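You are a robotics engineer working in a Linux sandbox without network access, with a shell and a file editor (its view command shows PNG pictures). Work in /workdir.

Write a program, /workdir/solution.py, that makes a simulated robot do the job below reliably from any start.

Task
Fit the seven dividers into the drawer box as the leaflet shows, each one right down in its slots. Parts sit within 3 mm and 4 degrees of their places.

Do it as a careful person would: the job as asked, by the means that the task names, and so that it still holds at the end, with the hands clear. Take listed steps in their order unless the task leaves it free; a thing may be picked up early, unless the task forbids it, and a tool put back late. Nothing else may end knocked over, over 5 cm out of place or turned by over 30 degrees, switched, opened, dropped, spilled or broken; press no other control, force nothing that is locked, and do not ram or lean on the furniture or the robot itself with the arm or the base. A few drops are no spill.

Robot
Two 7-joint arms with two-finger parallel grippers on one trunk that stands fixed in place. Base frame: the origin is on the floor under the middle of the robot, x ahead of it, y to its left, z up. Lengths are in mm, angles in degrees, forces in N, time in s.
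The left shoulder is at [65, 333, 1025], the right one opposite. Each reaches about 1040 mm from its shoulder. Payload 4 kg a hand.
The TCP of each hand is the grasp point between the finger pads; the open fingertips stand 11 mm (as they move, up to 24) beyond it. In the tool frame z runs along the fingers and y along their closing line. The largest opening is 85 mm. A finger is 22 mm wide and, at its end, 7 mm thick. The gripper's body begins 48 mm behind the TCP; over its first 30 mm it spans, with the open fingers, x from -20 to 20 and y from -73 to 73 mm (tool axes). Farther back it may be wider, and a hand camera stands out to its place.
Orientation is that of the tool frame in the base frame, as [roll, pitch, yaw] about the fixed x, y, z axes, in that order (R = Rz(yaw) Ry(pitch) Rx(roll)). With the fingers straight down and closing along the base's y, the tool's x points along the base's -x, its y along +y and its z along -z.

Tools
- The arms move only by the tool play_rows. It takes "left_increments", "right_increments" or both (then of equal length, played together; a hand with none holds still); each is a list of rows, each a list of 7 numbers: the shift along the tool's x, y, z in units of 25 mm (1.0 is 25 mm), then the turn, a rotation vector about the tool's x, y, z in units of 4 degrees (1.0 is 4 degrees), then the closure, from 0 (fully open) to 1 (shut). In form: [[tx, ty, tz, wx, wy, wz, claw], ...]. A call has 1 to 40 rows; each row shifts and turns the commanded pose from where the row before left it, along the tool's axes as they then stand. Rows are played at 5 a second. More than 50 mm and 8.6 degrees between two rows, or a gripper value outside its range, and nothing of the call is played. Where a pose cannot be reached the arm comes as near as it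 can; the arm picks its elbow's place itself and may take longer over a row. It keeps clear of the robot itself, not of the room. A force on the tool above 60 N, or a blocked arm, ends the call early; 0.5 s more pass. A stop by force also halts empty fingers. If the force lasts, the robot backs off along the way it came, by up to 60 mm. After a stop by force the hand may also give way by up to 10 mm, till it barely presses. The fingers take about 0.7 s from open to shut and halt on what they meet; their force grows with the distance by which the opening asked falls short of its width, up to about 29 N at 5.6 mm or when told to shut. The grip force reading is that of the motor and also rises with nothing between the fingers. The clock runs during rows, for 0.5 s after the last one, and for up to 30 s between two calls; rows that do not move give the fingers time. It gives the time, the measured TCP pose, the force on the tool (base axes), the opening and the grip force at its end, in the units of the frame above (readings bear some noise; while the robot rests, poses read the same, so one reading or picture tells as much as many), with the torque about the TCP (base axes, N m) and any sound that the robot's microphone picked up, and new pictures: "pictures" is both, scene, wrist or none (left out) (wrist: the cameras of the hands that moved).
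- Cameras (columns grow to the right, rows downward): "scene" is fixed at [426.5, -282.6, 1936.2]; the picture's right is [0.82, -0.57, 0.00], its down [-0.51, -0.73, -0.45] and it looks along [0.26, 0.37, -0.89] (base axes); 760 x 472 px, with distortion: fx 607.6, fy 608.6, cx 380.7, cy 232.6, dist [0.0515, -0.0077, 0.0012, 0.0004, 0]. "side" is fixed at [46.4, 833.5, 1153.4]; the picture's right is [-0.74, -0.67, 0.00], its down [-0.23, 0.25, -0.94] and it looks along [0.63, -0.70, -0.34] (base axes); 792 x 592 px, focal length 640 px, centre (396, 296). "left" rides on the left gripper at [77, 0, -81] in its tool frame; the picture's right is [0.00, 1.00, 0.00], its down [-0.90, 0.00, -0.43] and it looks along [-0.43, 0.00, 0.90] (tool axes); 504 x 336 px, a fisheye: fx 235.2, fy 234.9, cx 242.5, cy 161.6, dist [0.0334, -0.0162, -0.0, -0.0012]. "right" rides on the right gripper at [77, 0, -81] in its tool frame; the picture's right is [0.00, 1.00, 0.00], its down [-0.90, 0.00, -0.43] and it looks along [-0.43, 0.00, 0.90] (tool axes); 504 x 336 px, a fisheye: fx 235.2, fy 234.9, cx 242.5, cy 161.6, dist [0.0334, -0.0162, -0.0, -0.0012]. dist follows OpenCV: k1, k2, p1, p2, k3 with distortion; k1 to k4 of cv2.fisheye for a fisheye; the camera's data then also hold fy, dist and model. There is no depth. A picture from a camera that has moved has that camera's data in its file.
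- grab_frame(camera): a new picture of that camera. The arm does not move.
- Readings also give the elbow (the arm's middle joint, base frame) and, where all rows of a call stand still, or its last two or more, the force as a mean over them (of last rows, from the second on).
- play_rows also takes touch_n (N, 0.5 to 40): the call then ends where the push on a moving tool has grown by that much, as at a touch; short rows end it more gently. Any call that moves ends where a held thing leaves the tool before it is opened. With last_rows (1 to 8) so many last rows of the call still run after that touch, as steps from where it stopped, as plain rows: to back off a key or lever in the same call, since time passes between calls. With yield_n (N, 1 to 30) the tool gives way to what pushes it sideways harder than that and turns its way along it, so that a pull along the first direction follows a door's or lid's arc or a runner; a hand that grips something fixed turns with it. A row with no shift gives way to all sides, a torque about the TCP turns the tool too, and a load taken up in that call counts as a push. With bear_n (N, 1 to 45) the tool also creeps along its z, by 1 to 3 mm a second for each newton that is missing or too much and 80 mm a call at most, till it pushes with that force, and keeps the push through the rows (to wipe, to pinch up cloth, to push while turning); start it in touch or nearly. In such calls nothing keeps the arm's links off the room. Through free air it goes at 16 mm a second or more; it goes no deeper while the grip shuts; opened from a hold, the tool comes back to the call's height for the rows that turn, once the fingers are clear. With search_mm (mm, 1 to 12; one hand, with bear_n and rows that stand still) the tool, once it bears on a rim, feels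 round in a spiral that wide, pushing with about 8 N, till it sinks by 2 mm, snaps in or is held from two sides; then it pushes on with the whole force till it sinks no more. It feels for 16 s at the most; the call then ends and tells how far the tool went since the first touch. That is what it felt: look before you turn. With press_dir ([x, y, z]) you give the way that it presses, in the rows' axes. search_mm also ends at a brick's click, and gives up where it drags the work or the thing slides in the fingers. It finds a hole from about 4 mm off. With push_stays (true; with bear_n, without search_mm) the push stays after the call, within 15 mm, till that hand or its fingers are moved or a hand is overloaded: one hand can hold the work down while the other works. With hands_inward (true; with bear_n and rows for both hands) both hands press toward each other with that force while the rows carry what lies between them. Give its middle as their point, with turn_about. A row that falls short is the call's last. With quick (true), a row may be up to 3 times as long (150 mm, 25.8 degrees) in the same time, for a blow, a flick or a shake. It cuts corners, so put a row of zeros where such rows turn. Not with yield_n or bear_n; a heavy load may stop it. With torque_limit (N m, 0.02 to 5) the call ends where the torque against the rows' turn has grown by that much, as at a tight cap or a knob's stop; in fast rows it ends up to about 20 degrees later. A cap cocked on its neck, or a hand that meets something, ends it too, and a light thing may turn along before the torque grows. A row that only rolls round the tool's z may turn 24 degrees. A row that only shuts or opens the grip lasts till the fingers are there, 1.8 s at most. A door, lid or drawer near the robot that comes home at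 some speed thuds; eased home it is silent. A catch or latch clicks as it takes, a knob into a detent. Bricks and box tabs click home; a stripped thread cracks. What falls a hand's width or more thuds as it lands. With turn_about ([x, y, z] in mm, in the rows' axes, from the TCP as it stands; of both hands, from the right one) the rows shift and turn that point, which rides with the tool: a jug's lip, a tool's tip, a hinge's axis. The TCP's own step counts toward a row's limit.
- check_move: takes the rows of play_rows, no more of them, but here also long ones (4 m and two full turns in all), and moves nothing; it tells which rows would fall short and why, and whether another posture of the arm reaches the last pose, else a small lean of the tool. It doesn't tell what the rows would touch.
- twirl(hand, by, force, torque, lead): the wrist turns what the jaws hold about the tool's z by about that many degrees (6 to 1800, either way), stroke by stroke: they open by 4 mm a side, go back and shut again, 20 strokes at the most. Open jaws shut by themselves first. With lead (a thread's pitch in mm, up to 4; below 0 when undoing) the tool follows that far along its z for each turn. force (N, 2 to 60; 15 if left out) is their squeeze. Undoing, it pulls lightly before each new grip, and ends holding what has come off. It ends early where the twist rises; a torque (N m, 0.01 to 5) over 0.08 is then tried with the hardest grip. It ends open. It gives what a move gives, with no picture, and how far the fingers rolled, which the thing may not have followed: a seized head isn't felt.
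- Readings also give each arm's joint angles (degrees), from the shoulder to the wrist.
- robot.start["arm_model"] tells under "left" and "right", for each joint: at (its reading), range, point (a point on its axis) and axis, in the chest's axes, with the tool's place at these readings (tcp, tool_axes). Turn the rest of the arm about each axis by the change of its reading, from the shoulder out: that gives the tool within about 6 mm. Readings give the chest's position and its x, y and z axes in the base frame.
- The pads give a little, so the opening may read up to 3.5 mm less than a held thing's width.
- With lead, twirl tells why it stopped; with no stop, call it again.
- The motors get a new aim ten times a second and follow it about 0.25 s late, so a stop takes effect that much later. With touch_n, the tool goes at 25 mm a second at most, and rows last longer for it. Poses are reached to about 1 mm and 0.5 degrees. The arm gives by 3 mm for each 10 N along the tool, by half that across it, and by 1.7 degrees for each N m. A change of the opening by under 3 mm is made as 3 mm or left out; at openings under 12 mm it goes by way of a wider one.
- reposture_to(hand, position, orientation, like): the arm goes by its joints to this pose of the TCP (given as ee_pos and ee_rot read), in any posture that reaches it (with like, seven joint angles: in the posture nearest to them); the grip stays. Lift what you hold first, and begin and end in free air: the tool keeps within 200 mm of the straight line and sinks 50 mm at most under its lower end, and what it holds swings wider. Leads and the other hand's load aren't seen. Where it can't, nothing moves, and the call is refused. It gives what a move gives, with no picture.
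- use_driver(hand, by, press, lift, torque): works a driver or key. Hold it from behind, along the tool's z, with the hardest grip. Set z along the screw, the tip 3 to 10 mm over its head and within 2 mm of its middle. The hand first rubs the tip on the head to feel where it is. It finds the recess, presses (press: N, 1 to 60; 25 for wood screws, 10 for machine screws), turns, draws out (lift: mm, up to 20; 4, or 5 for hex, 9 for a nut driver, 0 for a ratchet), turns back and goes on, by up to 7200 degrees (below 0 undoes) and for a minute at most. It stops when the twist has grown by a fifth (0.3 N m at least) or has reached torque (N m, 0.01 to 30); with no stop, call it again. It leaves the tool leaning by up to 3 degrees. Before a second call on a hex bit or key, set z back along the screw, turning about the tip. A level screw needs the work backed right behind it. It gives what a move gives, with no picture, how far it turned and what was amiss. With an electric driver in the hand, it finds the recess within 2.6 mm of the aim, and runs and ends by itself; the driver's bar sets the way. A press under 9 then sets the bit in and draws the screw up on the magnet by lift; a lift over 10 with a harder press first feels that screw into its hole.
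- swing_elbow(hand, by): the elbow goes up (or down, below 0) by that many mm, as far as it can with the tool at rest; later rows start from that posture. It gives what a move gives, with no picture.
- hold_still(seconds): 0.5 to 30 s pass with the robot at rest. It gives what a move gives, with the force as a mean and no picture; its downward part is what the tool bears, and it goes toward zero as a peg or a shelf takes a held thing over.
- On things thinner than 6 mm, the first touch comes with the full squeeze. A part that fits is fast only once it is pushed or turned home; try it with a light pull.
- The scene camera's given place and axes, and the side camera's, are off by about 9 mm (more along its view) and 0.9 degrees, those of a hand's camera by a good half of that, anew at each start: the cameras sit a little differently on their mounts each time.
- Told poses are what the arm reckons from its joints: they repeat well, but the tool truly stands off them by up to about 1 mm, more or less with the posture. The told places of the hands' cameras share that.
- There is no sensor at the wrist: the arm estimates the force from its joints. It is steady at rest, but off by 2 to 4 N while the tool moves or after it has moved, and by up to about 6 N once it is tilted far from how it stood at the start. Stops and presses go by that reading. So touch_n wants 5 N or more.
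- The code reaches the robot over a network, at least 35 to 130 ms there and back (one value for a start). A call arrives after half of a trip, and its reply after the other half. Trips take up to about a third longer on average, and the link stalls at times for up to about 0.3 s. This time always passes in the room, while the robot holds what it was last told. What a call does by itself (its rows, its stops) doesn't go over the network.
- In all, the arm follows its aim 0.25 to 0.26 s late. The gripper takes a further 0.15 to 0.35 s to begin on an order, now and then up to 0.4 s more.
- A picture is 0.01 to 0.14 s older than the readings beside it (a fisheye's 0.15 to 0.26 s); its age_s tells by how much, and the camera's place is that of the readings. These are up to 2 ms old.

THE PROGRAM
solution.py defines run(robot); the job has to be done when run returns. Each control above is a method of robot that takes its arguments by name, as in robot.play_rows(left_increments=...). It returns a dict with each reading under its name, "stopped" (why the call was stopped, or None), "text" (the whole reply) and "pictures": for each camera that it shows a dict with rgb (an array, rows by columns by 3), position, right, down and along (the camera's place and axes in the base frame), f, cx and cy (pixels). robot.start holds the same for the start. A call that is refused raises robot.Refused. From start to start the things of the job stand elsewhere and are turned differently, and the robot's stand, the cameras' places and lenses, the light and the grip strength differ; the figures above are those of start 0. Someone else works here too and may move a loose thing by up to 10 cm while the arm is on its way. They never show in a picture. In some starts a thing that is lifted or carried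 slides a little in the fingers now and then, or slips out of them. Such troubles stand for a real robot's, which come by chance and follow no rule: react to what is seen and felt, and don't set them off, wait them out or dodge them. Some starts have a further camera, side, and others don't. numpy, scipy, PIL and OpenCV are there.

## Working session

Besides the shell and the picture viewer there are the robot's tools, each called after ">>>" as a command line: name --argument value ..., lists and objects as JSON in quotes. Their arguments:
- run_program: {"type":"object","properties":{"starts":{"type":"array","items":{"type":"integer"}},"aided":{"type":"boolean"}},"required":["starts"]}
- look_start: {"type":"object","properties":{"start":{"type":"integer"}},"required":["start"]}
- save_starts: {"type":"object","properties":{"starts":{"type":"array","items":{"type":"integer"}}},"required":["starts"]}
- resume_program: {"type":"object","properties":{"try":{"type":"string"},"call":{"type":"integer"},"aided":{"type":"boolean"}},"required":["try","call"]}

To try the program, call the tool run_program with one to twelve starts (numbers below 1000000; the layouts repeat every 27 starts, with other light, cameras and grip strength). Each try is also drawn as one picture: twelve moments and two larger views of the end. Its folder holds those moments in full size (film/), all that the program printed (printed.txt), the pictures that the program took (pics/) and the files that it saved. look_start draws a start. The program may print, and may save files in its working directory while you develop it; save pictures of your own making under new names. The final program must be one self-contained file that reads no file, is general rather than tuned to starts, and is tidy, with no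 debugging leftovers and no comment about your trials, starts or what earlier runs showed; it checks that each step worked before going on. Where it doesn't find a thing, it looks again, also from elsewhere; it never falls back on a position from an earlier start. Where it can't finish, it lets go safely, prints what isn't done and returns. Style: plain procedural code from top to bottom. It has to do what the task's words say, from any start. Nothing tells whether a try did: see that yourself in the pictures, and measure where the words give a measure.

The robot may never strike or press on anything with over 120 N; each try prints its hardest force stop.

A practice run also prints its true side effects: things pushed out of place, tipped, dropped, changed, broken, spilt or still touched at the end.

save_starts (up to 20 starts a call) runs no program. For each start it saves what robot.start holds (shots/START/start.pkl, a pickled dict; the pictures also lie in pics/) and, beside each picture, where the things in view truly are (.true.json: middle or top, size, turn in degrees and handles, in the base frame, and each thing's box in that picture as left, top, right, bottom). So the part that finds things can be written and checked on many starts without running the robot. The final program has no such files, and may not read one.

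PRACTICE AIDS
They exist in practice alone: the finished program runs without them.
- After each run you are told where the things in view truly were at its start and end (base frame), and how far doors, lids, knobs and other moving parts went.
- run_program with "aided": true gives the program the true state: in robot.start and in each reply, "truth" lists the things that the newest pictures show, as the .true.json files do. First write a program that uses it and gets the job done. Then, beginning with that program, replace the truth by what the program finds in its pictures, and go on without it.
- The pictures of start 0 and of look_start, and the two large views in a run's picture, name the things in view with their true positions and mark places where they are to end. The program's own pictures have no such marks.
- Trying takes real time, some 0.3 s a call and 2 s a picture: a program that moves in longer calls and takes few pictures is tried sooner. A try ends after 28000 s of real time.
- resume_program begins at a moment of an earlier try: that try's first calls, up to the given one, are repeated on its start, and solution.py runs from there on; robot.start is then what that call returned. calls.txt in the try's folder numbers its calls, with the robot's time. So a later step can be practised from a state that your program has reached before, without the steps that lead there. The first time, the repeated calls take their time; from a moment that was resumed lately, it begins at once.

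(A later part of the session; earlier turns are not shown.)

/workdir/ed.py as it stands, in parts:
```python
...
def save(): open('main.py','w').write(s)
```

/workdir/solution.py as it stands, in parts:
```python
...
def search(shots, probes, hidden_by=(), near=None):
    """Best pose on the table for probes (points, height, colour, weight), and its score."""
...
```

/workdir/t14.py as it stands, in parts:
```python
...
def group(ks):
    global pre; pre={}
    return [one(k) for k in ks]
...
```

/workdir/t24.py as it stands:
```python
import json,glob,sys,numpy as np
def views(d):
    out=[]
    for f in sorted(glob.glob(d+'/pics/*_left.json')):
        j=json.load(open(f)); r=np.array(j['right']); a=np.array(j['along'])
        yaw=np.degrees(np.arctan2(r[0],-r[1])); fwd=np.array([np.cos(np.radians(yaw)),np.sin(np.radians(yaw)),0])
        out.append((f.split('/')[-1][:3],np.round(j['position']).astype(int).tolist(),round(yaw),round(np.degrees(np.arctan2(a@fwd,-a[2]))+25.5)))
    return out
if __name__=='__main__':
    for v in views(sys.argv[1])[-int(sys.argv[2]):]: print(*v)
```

```bash
cd /workdir && sed -n 1270,1488p solution.py
```

```text
            new = plate_scores(poses_of(tried), part, shots, maps, blur)
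            values[new > scores], scores = tried[new > scores], np.maximum(new, scores)
    found = []
    for pose, flip in product([*poses_of(values), S["box"]["T"] @ part["seat"]], FLIPS):
        part["T"] = pose @ flip
        if norm(untwist(inv(likely) @ part["T"])[3:]) < 145:
            sweep(shots, [part], part, {0: (12, 1.5), 1: (8, 1), 2: (3, 1), 3: (18, 3)}, doubt=0)
            fit(shots, [part], [(part, (3, 2, 2, 4, 2, 2))], (3, 2, 1.5))
            score = plate_scores(part["T"][None], part, shots, maps, 1.3)[0]
            found.append((part["agree"] ** 4 * score, part["agree"], part["T"]))
    score, part["agree"], part["T"] = max(found, key=lambda f: f[0])
    return score > 40 and part["agree"] > 0.75 and -5 < apply(part["T"], part["shape"]["points"])[:, 2].min() - TABLE < 85


def locate(part):
    """Look for the lost divider from all round: where it was last seen, on its way there, and farther out."""
    last, home = part["last seen"], part["holder"]["T"][:3, 3]
    places = [last[:3, 3], (last[:3, 3] + home) / 2, home]
    places += [last[:3, 3] + d for d in ((-90, 0, 0), (90, 0, 0), (0, 130, 0), (0, -130, 0))]
    S["closure"]["left"] = 0.0
    for place in places:
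        for _ in range(2):
            views = [hand_pose(apply(frame((*place[:2], TABLE), rz=yaw), (-back, 0, 175)), yaw, tilt)
                     for yaw, back, tilt in ((-75, 115, 35), (0, 115, 35), (0, 10, 10), (75, 115, 35))]
            part["T"], shots = None, [look_from(within_reach(view)) for view in views]
            fit(shots, [S["box"]] + S["holders"], [(t, (2, 2, 0.1, 0, 0, 1)) for t in [S["box"]] + S["holders"]])
            sure = hunt(part, shots, frame((*(place - last[:3, 3])[:2], 0)) @ last)
            if sure and norm(part["T"][:2, 3] - place[:2]) < 40:
                part["last seen"] = part["T"]
                return True
            place = part["T"][:3, 3]
    part["T"] = None
    return False


# ---------------------------------------------------------------- getting a fallen divider back into the left hand

def holds(part):
    """All ways to take the divider by its faces or its edges: (pose in its frame, width, how awkward it is)."""
    h, ways = part["length"] / 2, []
    for s, yaw, tilt in product((1, -1), (0, 180), range(-45, 46, 15)):
        for side, out, half, width in ((frame(rx=90 - 90 * s), HEIGHT / 2, h, THICK), (frame(ry=90 * s), h, HEIGHT / 2, THICK),
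                                       (frame(rx=90 * s), THICK / 2, h, HEIGHT)):
            depths = ((28, 0), (17, 2)) if width == THICK else ((12, 1), (4.7, 3 + abs(tilt) / 10))
            for x, (depth, weak) in product(np.linspace(12 - half, half - 12, int(half / 9) + 1), depths):
                tip = (x, 0, out - depth + 11 * abs(np.sin(np.radians(tilt))))
                pose = side @ hand_pose(tip, yaw, tilt) @ frame((0, 0, -fingertips(width)))
                notched = any(abs(apply(side, tip)[0] - n) < 12 for n in part["notches"])
                ways.append((pose, width, weak + notched + abs(tilt) / 30 + abs(apply(side, tip)[0]) / 40))
    return ways


def fitting_holds(part):
    """The holds with which the left hand can fit the divider, deep ones and shallow ones."""
    return [(grasp @ frame((0, 0, -back)), THICK, cost + back / 5)
            for (grasp, _), cost in zip(grasps(part), grasp_costs(part, S["box"]["T"])) for back in (0, 11) if cost < 500]


def held_right(part):
    return part["on"] == "left" and any(np.abs(untwist(part["T"] @ hold)).max() < 8 for hold, _, _ in fitting_holds(part))


def gap(points, things):
    """Distance from the points to the nearest of the things, given as (shape, pose); below 0 inside."""
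    least = np.inf
    for form, T in things:
        q = apply(inv(T), points)[:, None]
        least = min(least, np.maximum(form["limits"][..., 0] - q, q - form["limits"][..., 1]).max(2).min(initial=np.inf))
    return least


def tight(room, wanted):
    return max(wanted - room, 0) ** 2 / wanted + 100 * (room < wanted / 2 - 3)


def twisted(turns, hand):
    """How awkward these attitudes are for a hand that reaches in between the arms."""
    ahead, upright = turns[:, :, 2] @ (0.46, -0.65 * SIDE[hand], -0.6), turns[:, :, 0] @ (0.866, 0, 0.5)
    return 15 * (1 - ahead) ** 2 + (1 - upright) ** 2 + 100 * ((ahead < 0.55) | (upright < -0.45))


def passes(part, giver, held, width, ways):
    """Ways for the other hand to take over, best first: (cost, its hold, the divider's pose low between the arms)."""
    turns, choices = Rotation.random(20000, random_state=0).as_matrix(), []
    effort = twisted(turns @ held[:3, :3], giver) + np.abs(turns[:, 2, 0]) * part["length"] / 150
    turns, effort, giving, taking = turns[effort < 100], effort[effort < 100], hand_shape(width + 16), hand_shape(24)
    for hold, across, awkward in ways:
        cost = effort + twisted(turns @ hold[:3, :3], OTHER[giver])
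        if across == THICK and cost.min() < 100:
            a, b, place = apply(held, giving["points"]), apply(hold, taking["points"]), np.eye(4)
            place[:3, :3] = turns[cost.argmin()]
            low = apply(place, np.vstack([a, b, part["shape"]["points"]]))[:, 2].min()
            place[:3, 3] = np.r_[(690, -40) - apply(place, (held[:3, 3] + hold[:3, 3]) / 2)[:2], TABLE + 125 - low]
            room = min(gap(a, [(taking, hold)]), gap(b, [(giving, held)]))
            choices.append((awkward + cost.min() + tight(room, 16), hold, place))
    return sorted([c for c in choices if c[0] < 100], key=lambda c: c[0])


def onward(part, hand, hold, width):
    """What it will cost to get from this hold of the right hand to one that will do to fit the divider."""
    return 0 if hand == "left" else min([c[0] for c in passes(part, hand, hold, width, fitting_holds(part))] + [20])


def pick_up(part):
    """Take the fallen divider with the hand and hold that fit best, and lift it clear. False if no hold fits."""
    table = shape([((0, 2000), (-2000, 2000), (0, TABLE), BLIND)], 1000)
    things = [(table, np.eye(4))] + [(t["shape"], where(t)) for t in [S["box"]] + S["holders"] + S["parts"] if t is not part]
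    body, choices = apply(part["T"], part["shape"]["points"]), []
    lift = TABLE + 100 - body[:, 2].min()
    standing = [way for way in holds(part) if can_put_back(part, way[0])]
    for hand, ways, extra in (("left", fitting_holds(part), 0), ("left", standing, 4),
                              ("right", holds(part), 8), ("left", holds(part), 20)):
        for hold, width, awkward in ways:
            pose = part["T"] @ hold
            room = min(slack(pose, hand), slack(raised(pose, lift), hand))
            if pose[2, 2] < -0.45 and room > 12:
                points = apply(pose, np.vstack([hand_shape(width)["points"], hand_shape(width + 12)["points"]]))
                points = points[points[:, 2] < TABLE + 130]
                cost = extra + awkward + strain(room) / 3 + tight(gap(points, things), 4)
                cost += 10 * (look_up(S["clutter"], points).min() < -20)
                choices.append((cost, hand, hold, width))
    choices = sorted([c for c in choices if c[0] < 100], key=lambda c: c[0])[:60]
    if not choices:
        return False
    _, hand, hold, width = min(choices, key=lambda c: c[0] + onward(part, *c[1:]))
    ways = [np.array([x, y, 1]) for x, y in product((0, -0.7, 0.7), repeat=2)]
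    way = max(ways, key=lambda d: sum(min(gap(body + s * d, things), 0) for s in (8, 16, 24, 32)) - 2 * norm(d))
    park(OTHER[hand])
    pose, S["closure"][hand] = part["T"] @ hold, 1 - (width + 12) / 85
    if travel(pose @ frame((0, 0, -45)), hand):
        move(pose, hand, step=5, touch_n=9)
    if norm(tool_pose(hand)[:3, 3] - pose[:3, 3]) < 4 and take(part, part["T"], hand):
        move(frame(32 * way) @ S["aim"][hand], hand, step=6, rest=0, touch_n=15)
        move(raised(S["aim"][hand], max(lift - 32, 0)), hand, step=15, rest=0)
    else:
        grip(width + 12, hand)
        move(S["aim"][hand] @ frame((0, 0, -45)), hand, step=10)
    return True


def hand_over(part):
    """Pass the divider to the other hand, if possible so that the left one gets it the right way."""
    giver, held = part["on"], inv(part["T"])
    taker, width, back = OTHER[giver], THICK if opening(giver) < 25 else HEIGHT, frame((0, 0, -180))
    choices = passes(part, giver, held, width, fitting_holds(part)) if taker == "left" else []
    choices += sorted(passes(part, giver, held, width, holds(part))[:150], key=lambda c: c[0] + onward(part, taker, c[1], THICK))
    for _, hold, place in choices[:3]:
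        park(taker)
        if holding(part) and reposture(place @ held, giver) and reposture(place @ hold @ back, taker):
            grip(30, taker)
            move(where(part) @ hold @ frame((0, 0, -60)), taker, rest=0)
            if holding(part) and move(where(part) @ hold, taker, step=8, touch_n=12):
                take(part, where(part), taker)
            empty = OTHER[part["on"]]
            grip(opening(empty) + 16, empty)
            move(S["aim"][empty] @ back, empty, step=15, rest=0)
            park(empty)
            return


def retrieve(part):
    """Find the fallen divider and get it into the left hand, unless it has fallen into its place. False if there is no way."""
    if not (find_box([look_from(box_view())]) or survey()) or not locate(part):
        return False
    off = apply(inv(S["box"]["T"] @ part["seat"]) @ part["T"], lower_corners(part)) - lower_corners(part)
    if norm(off, axis=1).max() < 3:
        part["on"], part["T"] = S["box"], part["seat"]
    elif not pick_up(part):
        # The fingers have no room: slide the box away, unless the divider lies in it.
        path = plan_box([part])
        if look_up(room_round([S["box"]]), part["T"][:3, 3]) < -20 or len(path) < 2:
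            return False
        drag_box(path)
    for _ in range(4):
        if holding(part) and not held_right(part) and not put_back(part):
            hand_over(part)
    return True


# ---------------------------------------------------------------- the job

def fit_divider(part, waiting):
    """Try till the divider is seen right down in its slots. False if that fails."""
    for _ in range(7):
        park("right")
        if not S["surveyed"] and not survey() and "clutter" not in S:
            return False
        if in_holder(part):
            S["surveyed"] = bring_box(waiting) and (pick(part) or not in_holder(part))
        elif not retrieve(part):
            return False
        elif part["on"] is S["box"]:
            return True
        if holding(part) and held_right(part) and insert(part):
            release(part, S["box"], part["seat"])
            if seated(part):
                return True
            lose(part)
        elif holding(part):
            park(OTHER[part["on"]])
            S["surveyed"] = False
            if not put_back(part) and holding(part):
                lay_down(part)
        if isinstance(part["on"], str):
            lose(part)
    return False


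def run(robot):
    set_up(robot)
    park("right")
    reposture(hand_pose((600, 300, TABLE + 320), 0, 20), "left")
    for k, part in enumerate(S["parts"]):
        if not fit_divider(part, S["parts"][k:]):
            break
    park("right")
    missing = inspect() if carried_by(S["box"]) else S["parts"]
    park("left")
    print("Not done: " + ", ".join(p["name"] for p in missing) if missing else "All seven dividers are down in their slots.")
```

```bash
cd /workdir && python3 - <<'E'
from PIL import Image, ImageDraw
def sheet(d, ids, out):
    W,H=504,336
    im=Image.new('RGB',(W*3,H*((len(ids)+2)//3)))
    for k,i in enumerate(ids):
        p=Image.open(f'runs/{d}/pics/{i:03d}_left.png').convert('RGB')
        ImageDraw.Draw(p).text((5,5),str(i),fill=(255,255,0))
        im.paste(p,(W*(k%3),H*(k//3)))
    im.save(out)
sheet('029_start418',[178,182,190,192,235,246,255,257,295,303,340,387],'/tmp/s418.png')
sheet('029_start406',[280,283,284,292,294,303],'/tmp/s406.png')
E
```

```text
(no output)
```

View /tmp/s418.png

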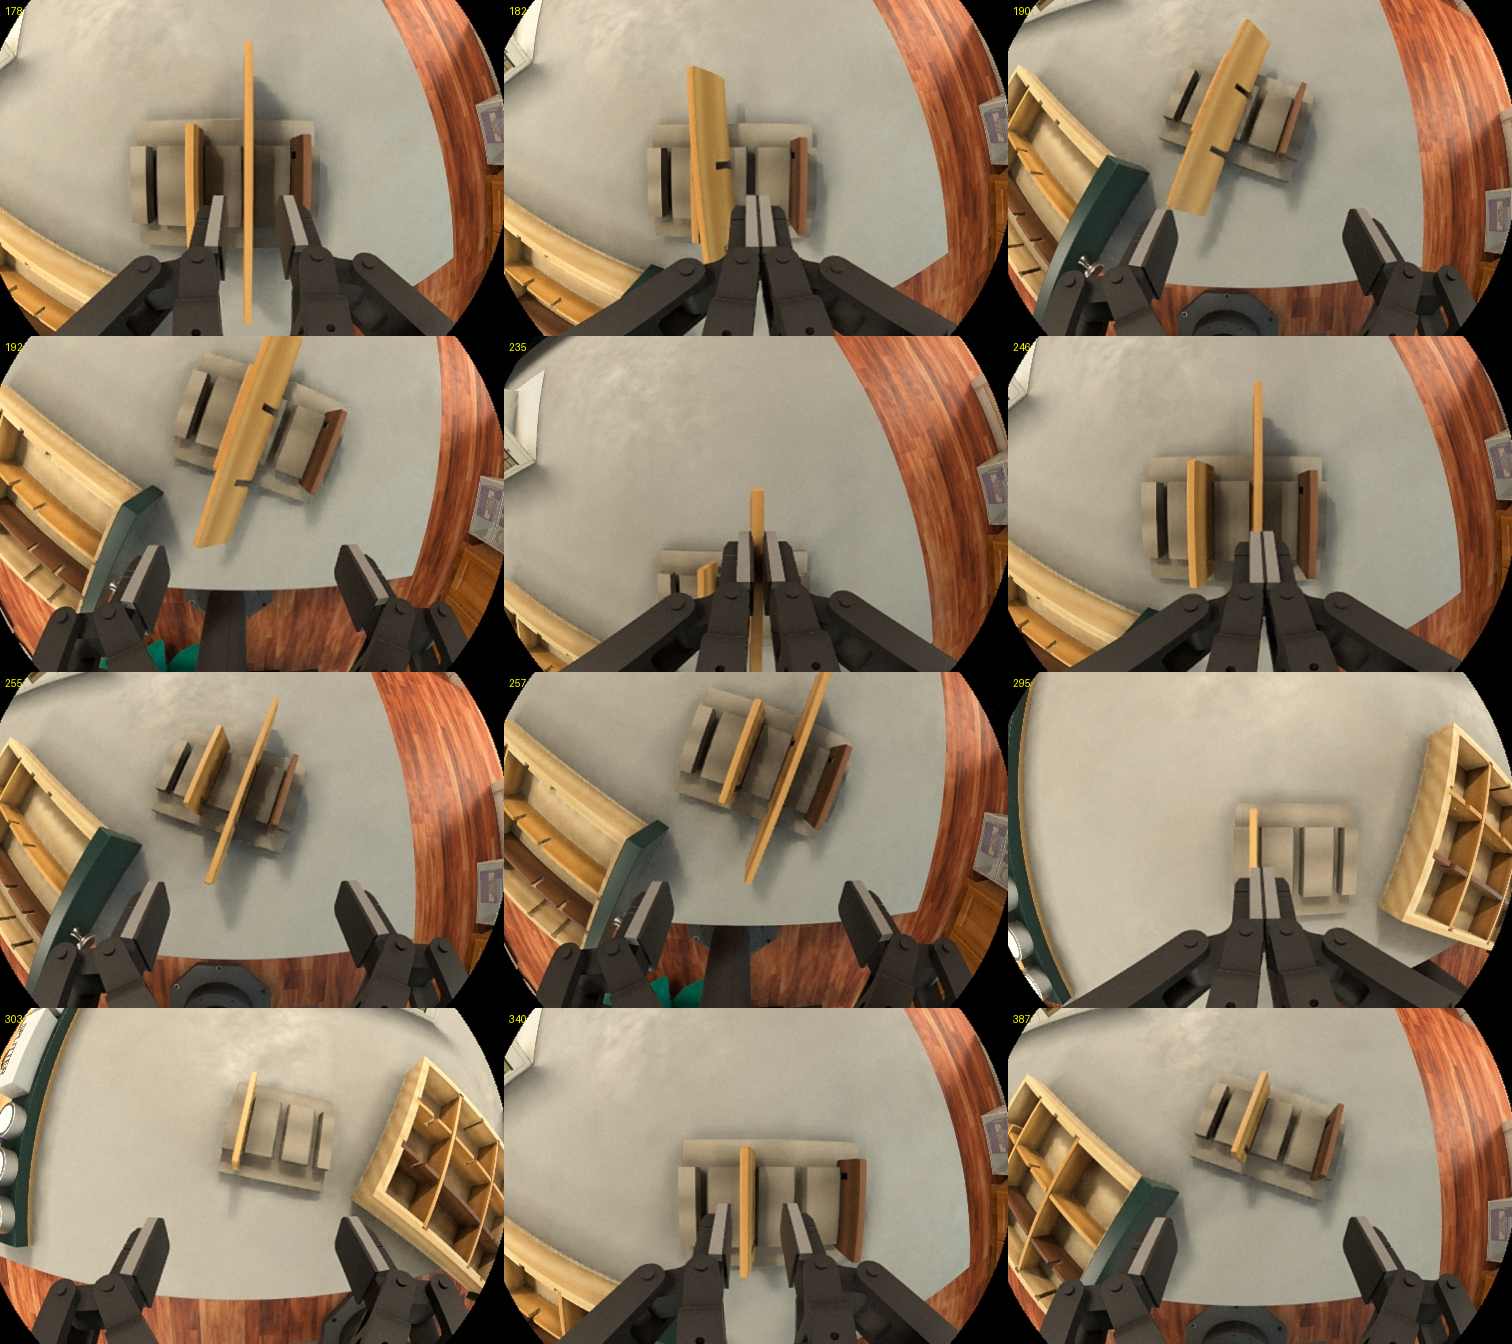

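View /tmp/s406.png

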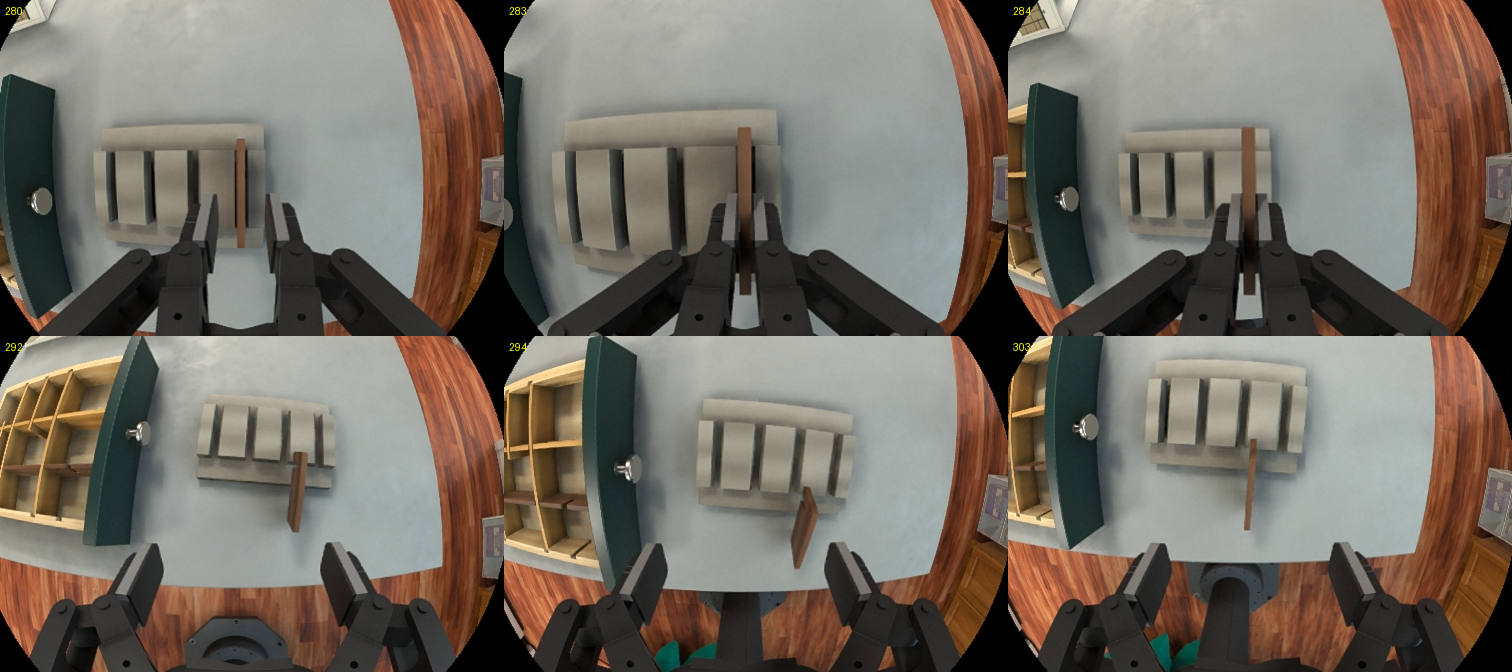

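```bash
cd /workdir && python3 - <<'E'
import glob,re
from t24 import views
for d in sorted(glob.glob('runs/029_*')):
    v=views(d); print(d,'grips at holder level:',sum(878<=x[1][2]<=890 for x in v),' over-seat looks:',sum(908<=x[1][2]<=922 for x in v))
old={int(re.search(r'start(\d+)',d).group(1)) for d in glob.glob('runs/*_start*') if not d.startswith('runs/029')}
print('layouts tried before the last batch:',len({s%27 for s in old}),'of 27; last-batch numbers used before:',old&{405,406,409,411,416,418,421,422,424,425,430,431})
E
md5sum solution.py runs/029_start*/solution.py | awk '{print $1}' | sort | uniq -c; grep -nE "open\(|truth|pickle|np\.load|imread|imwrite|\.save" solution.py; python3 -m py_compile solution.py && echo compiles
```

```text
runs/029_start405 grips at holder level: 6  over-seat looks: 6
runs/029_start406 grips at holder level: 11  over-seat looks: 7
runs/029_start409 grips at holder level: 7  over-seat looks: 8
runs/029_start411 grips at holder level: 7  over-seat looks: 6
runs/029_start416 grips at holder level: 7  over-seat looks: 6
runs/029_start418 grips at holder level: 7  over-seat looks: 7
runs/029_start421 grips at holder level: 7  over-seat looks: 7
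runs/029_start422 grips at holder level: 7  over-seat looks: 7
runs/029_start424 grips at holder level: 6  over-seat looks: 6
runs/029_start425 grips at holder level: 7  over-seat looks: 7
runs/029_start430 grips at holder level: 12  over-seat looks: 6
runs/029_start431 grips at holder level: 7  over-seat looks: 7
layouts tried before the last batch: 27 of 27; last-batch numbers used before: set()
     13 90d81a08f678047bcd2bdfbb6ef0a4c7
compiles
```

```bash
cd /workdir && sed -n 983,1025p solution.py; python3 t24.py runs/029_start430 200 | tr '\n' ';'; python3 - <<'E'
from PIL import Image, ImageDraw
from t24 import views
rows=[]
for d in ('029_start406','029_start430'):
    v=views('runs/'+d)
    for i in range(len(v)-2):
        if 878<=v[i][1][2]<=890 and 878<=v[i+2][1][2]<=890: rows.append((d,v[i][0],v[i+1][0]))
print(rows)
W,H=336,224
im=Image.new('RGB',(W*4,H*((len(rows)+1)//2)))
for k,(d,a,b) in enumerate(rows):
    for j,i in enumerate((a,b)):
        p=Image.open(f'runs/{d}/pics/{i}_left.png').convert('RGB').crop((84,60,420,284))
        ImageDraw.Draw(p).text((5,5),d[-3:]+' '+i,fill=(255,255,0))
        im.paste(p,(W*(2*(k%2)+j),H*(k//2)))
im.save('/tmp/regrip.png')
E
```

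```text
def droop(part):
    """How far the held divider seems to hang below where it was gripped, by the hand's own camera."""
    kept, shot = part["T"], take_shot()
    sweep([shot], [part], part, {2: (32, 1)}, doubt=0)
    fit([shot], [part], [(part, (1, 0.3, 3, 0, 0, 0.2))], (2, 1.5))
    shift, part["T"] = (inv(kept) @ part["T"])[2, 3], kept
    return -shift


def pick(part):
    """Take the divider out of its holder; if it slides in the fingers, set it down in its slot and grip again."""
    holder, costs = part["on"], grasp_costs(part, S["box"]["T"])
    if costs.min() > 500:
        return False
    grasp = grasps(part)[costs.argmin()][0]
    S["closure"]["left"], known = 1 - 26 / 85, holder["T"]
    for _ in range(2):
        before = where(part)
        seen = fit_holder(holder, [look_from(raised(before @ grasp, 65))]) and part["agree"] > 0.45
        if not seen or norm(where(part)[:3, 3] - before[:3, 3]) < 4:
            break
    # A holder that has been moved may fit its model one slot off.
    seen = seen and (part["missed"] or norm(holder["T"][:3, 3] - known[:3, 3]) < 5)
    stand, part["home"] = flat(where(part), where(part)[2, 3]), flat(part["T"], 12 + HEIGHT / 2)
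    for tries in range(3 if seen else 0):
        if not move(stand @ grasp, step=8, touch_n=10) or not take(part, stand, "left"):
            break
        gripped = droop(part)
        move(raised(stand @ grasp, CARRY - (stand @ grasp)[2, 3]), step=15, picture=True)
        if not holding(part):
            break
        if tries == 2 or droop(part) - gripped < 12:
            return True
        move(stand @ grasp, step=8, touch_n=8)
        play([tool_pose()], rest=0)
        grip(14)
    if part["missed"] or not in_holder(part):
        lose(part)
    part["missed"] = True
    grip(26)
    return False


000 [380, 293, 1146] 180 0;008 [706, 231, 1112] 0 35;011 [706, 500, 1112] 0 35;014 [654, -50, 1111] 0 35;017 [733, 207, 1011] 0 35;020 [619, 286, 1004] 90 20;023 [717, 212, 988] 0 5;026 [618, 138, 1003] -90 20;048 [767, 567, 1001] -12 33;051 [723, 456, 967] 78 40;055 [697, -76, 999] -9 33;057 [698, 44, 966] -80 40;063 [562, 248, 953] 90 30;082 [687, 333, 1001] 0 25;085 [789, 563, 948] -10 25;089 [789, 565, 883] -10 25;090 [790, 565, 981] -10 25;096 [708, 352, 980] -12 25;101 [707, 354, 915] -12 25;108 [708, 353, 981] -12 25;116 [769, 526, 948] -11 25;120 [770, 526, 883] -10 25;121 [769, 525, 981] -11 25;128 [769, 525, 884] -11 25;129 [769, 526, 981] -11 25;135 [680, 282, 983] -12 25;147 [679, 283, 916] -12 25;153 [680, 283, 982] -12 25;161 [706, -13, 949] -9 25;164 [705, -14, 883] -9 25;165 [706, -15, 982] -9 25;172 [706, -14, 884] -8 25;173 [705, -14, 982] -8 25;180 [705, -14, 884] -9 25;181 [705, -14, 981] -9 25;187 [591, 370, 982] 78 25;194 [591, 372, 916] 78 25;201 [591, 371, 982] 78 25;211 [692, -97, 947] -9 25;214 [692, -96, 882] -9 25;215 [692, -96, 981] -9 25;221 [692, -97, 884] -9 25;222 [692, -97, 982] -9 25;228 [709, 344, 982] 78 25;236 [707, 338, 924] 78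 27;242 [706, 337, 983] 78 28;252 [785, 608, 948] -10 25;255 [785, 608, 883] -11 25;256 [785, 608, 981] -11 25;262 [784, 609, 884] -11 25;263 [784, 609, 982] -11 25;269 [552, 378, 981] 78 25;275 [552, 379, 915] 78 25;282 [552, 378, 981] 78 25;291 [710, -58, 946] -9 25;295 [711, -57, 881] -9 25;296 [711, -58, 979] -9 25;301 [666, 432, 980] 78 25;306 [666, 434, 912] 78 24;313 [666, 434, 982] 78 24;321 [690, -139, 948] -9 25;325 [690, -139, 883] -9 25;326 [690, -139, 982] -9 25;331 [747, 266, 982] 78 25;337 [748, 266, 916] 78 25;344 [748, 266, 981] 78 25;353 [684, 392, 1001] 0 25;355 [585, 273, 1001] 0 25;[('029_start406', '102', '103'), ('029_start406', '202', '203'), ('029_start406', '239', '240'), ('029_start406', '247', '248'), ('029_start430', '120', '121'), ('029_start430', '164', '165'), ('029_start430', '172', '173'), ('029_start430', '214', '215'), ('029_start430', '255', '256')]
```

View /tmp/regrip.png

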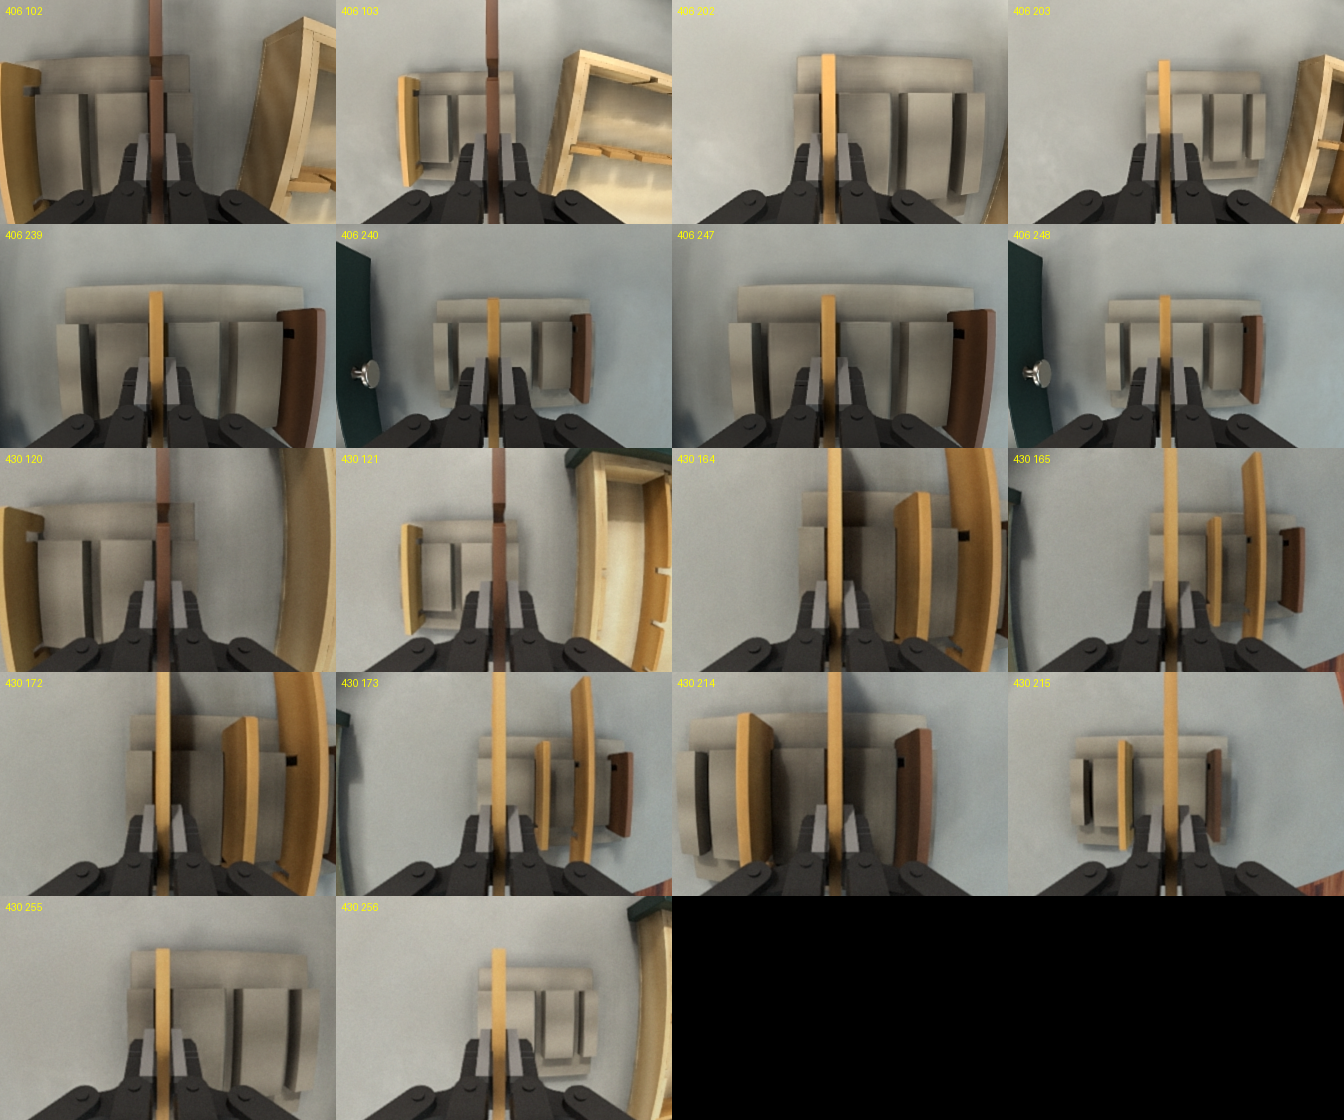

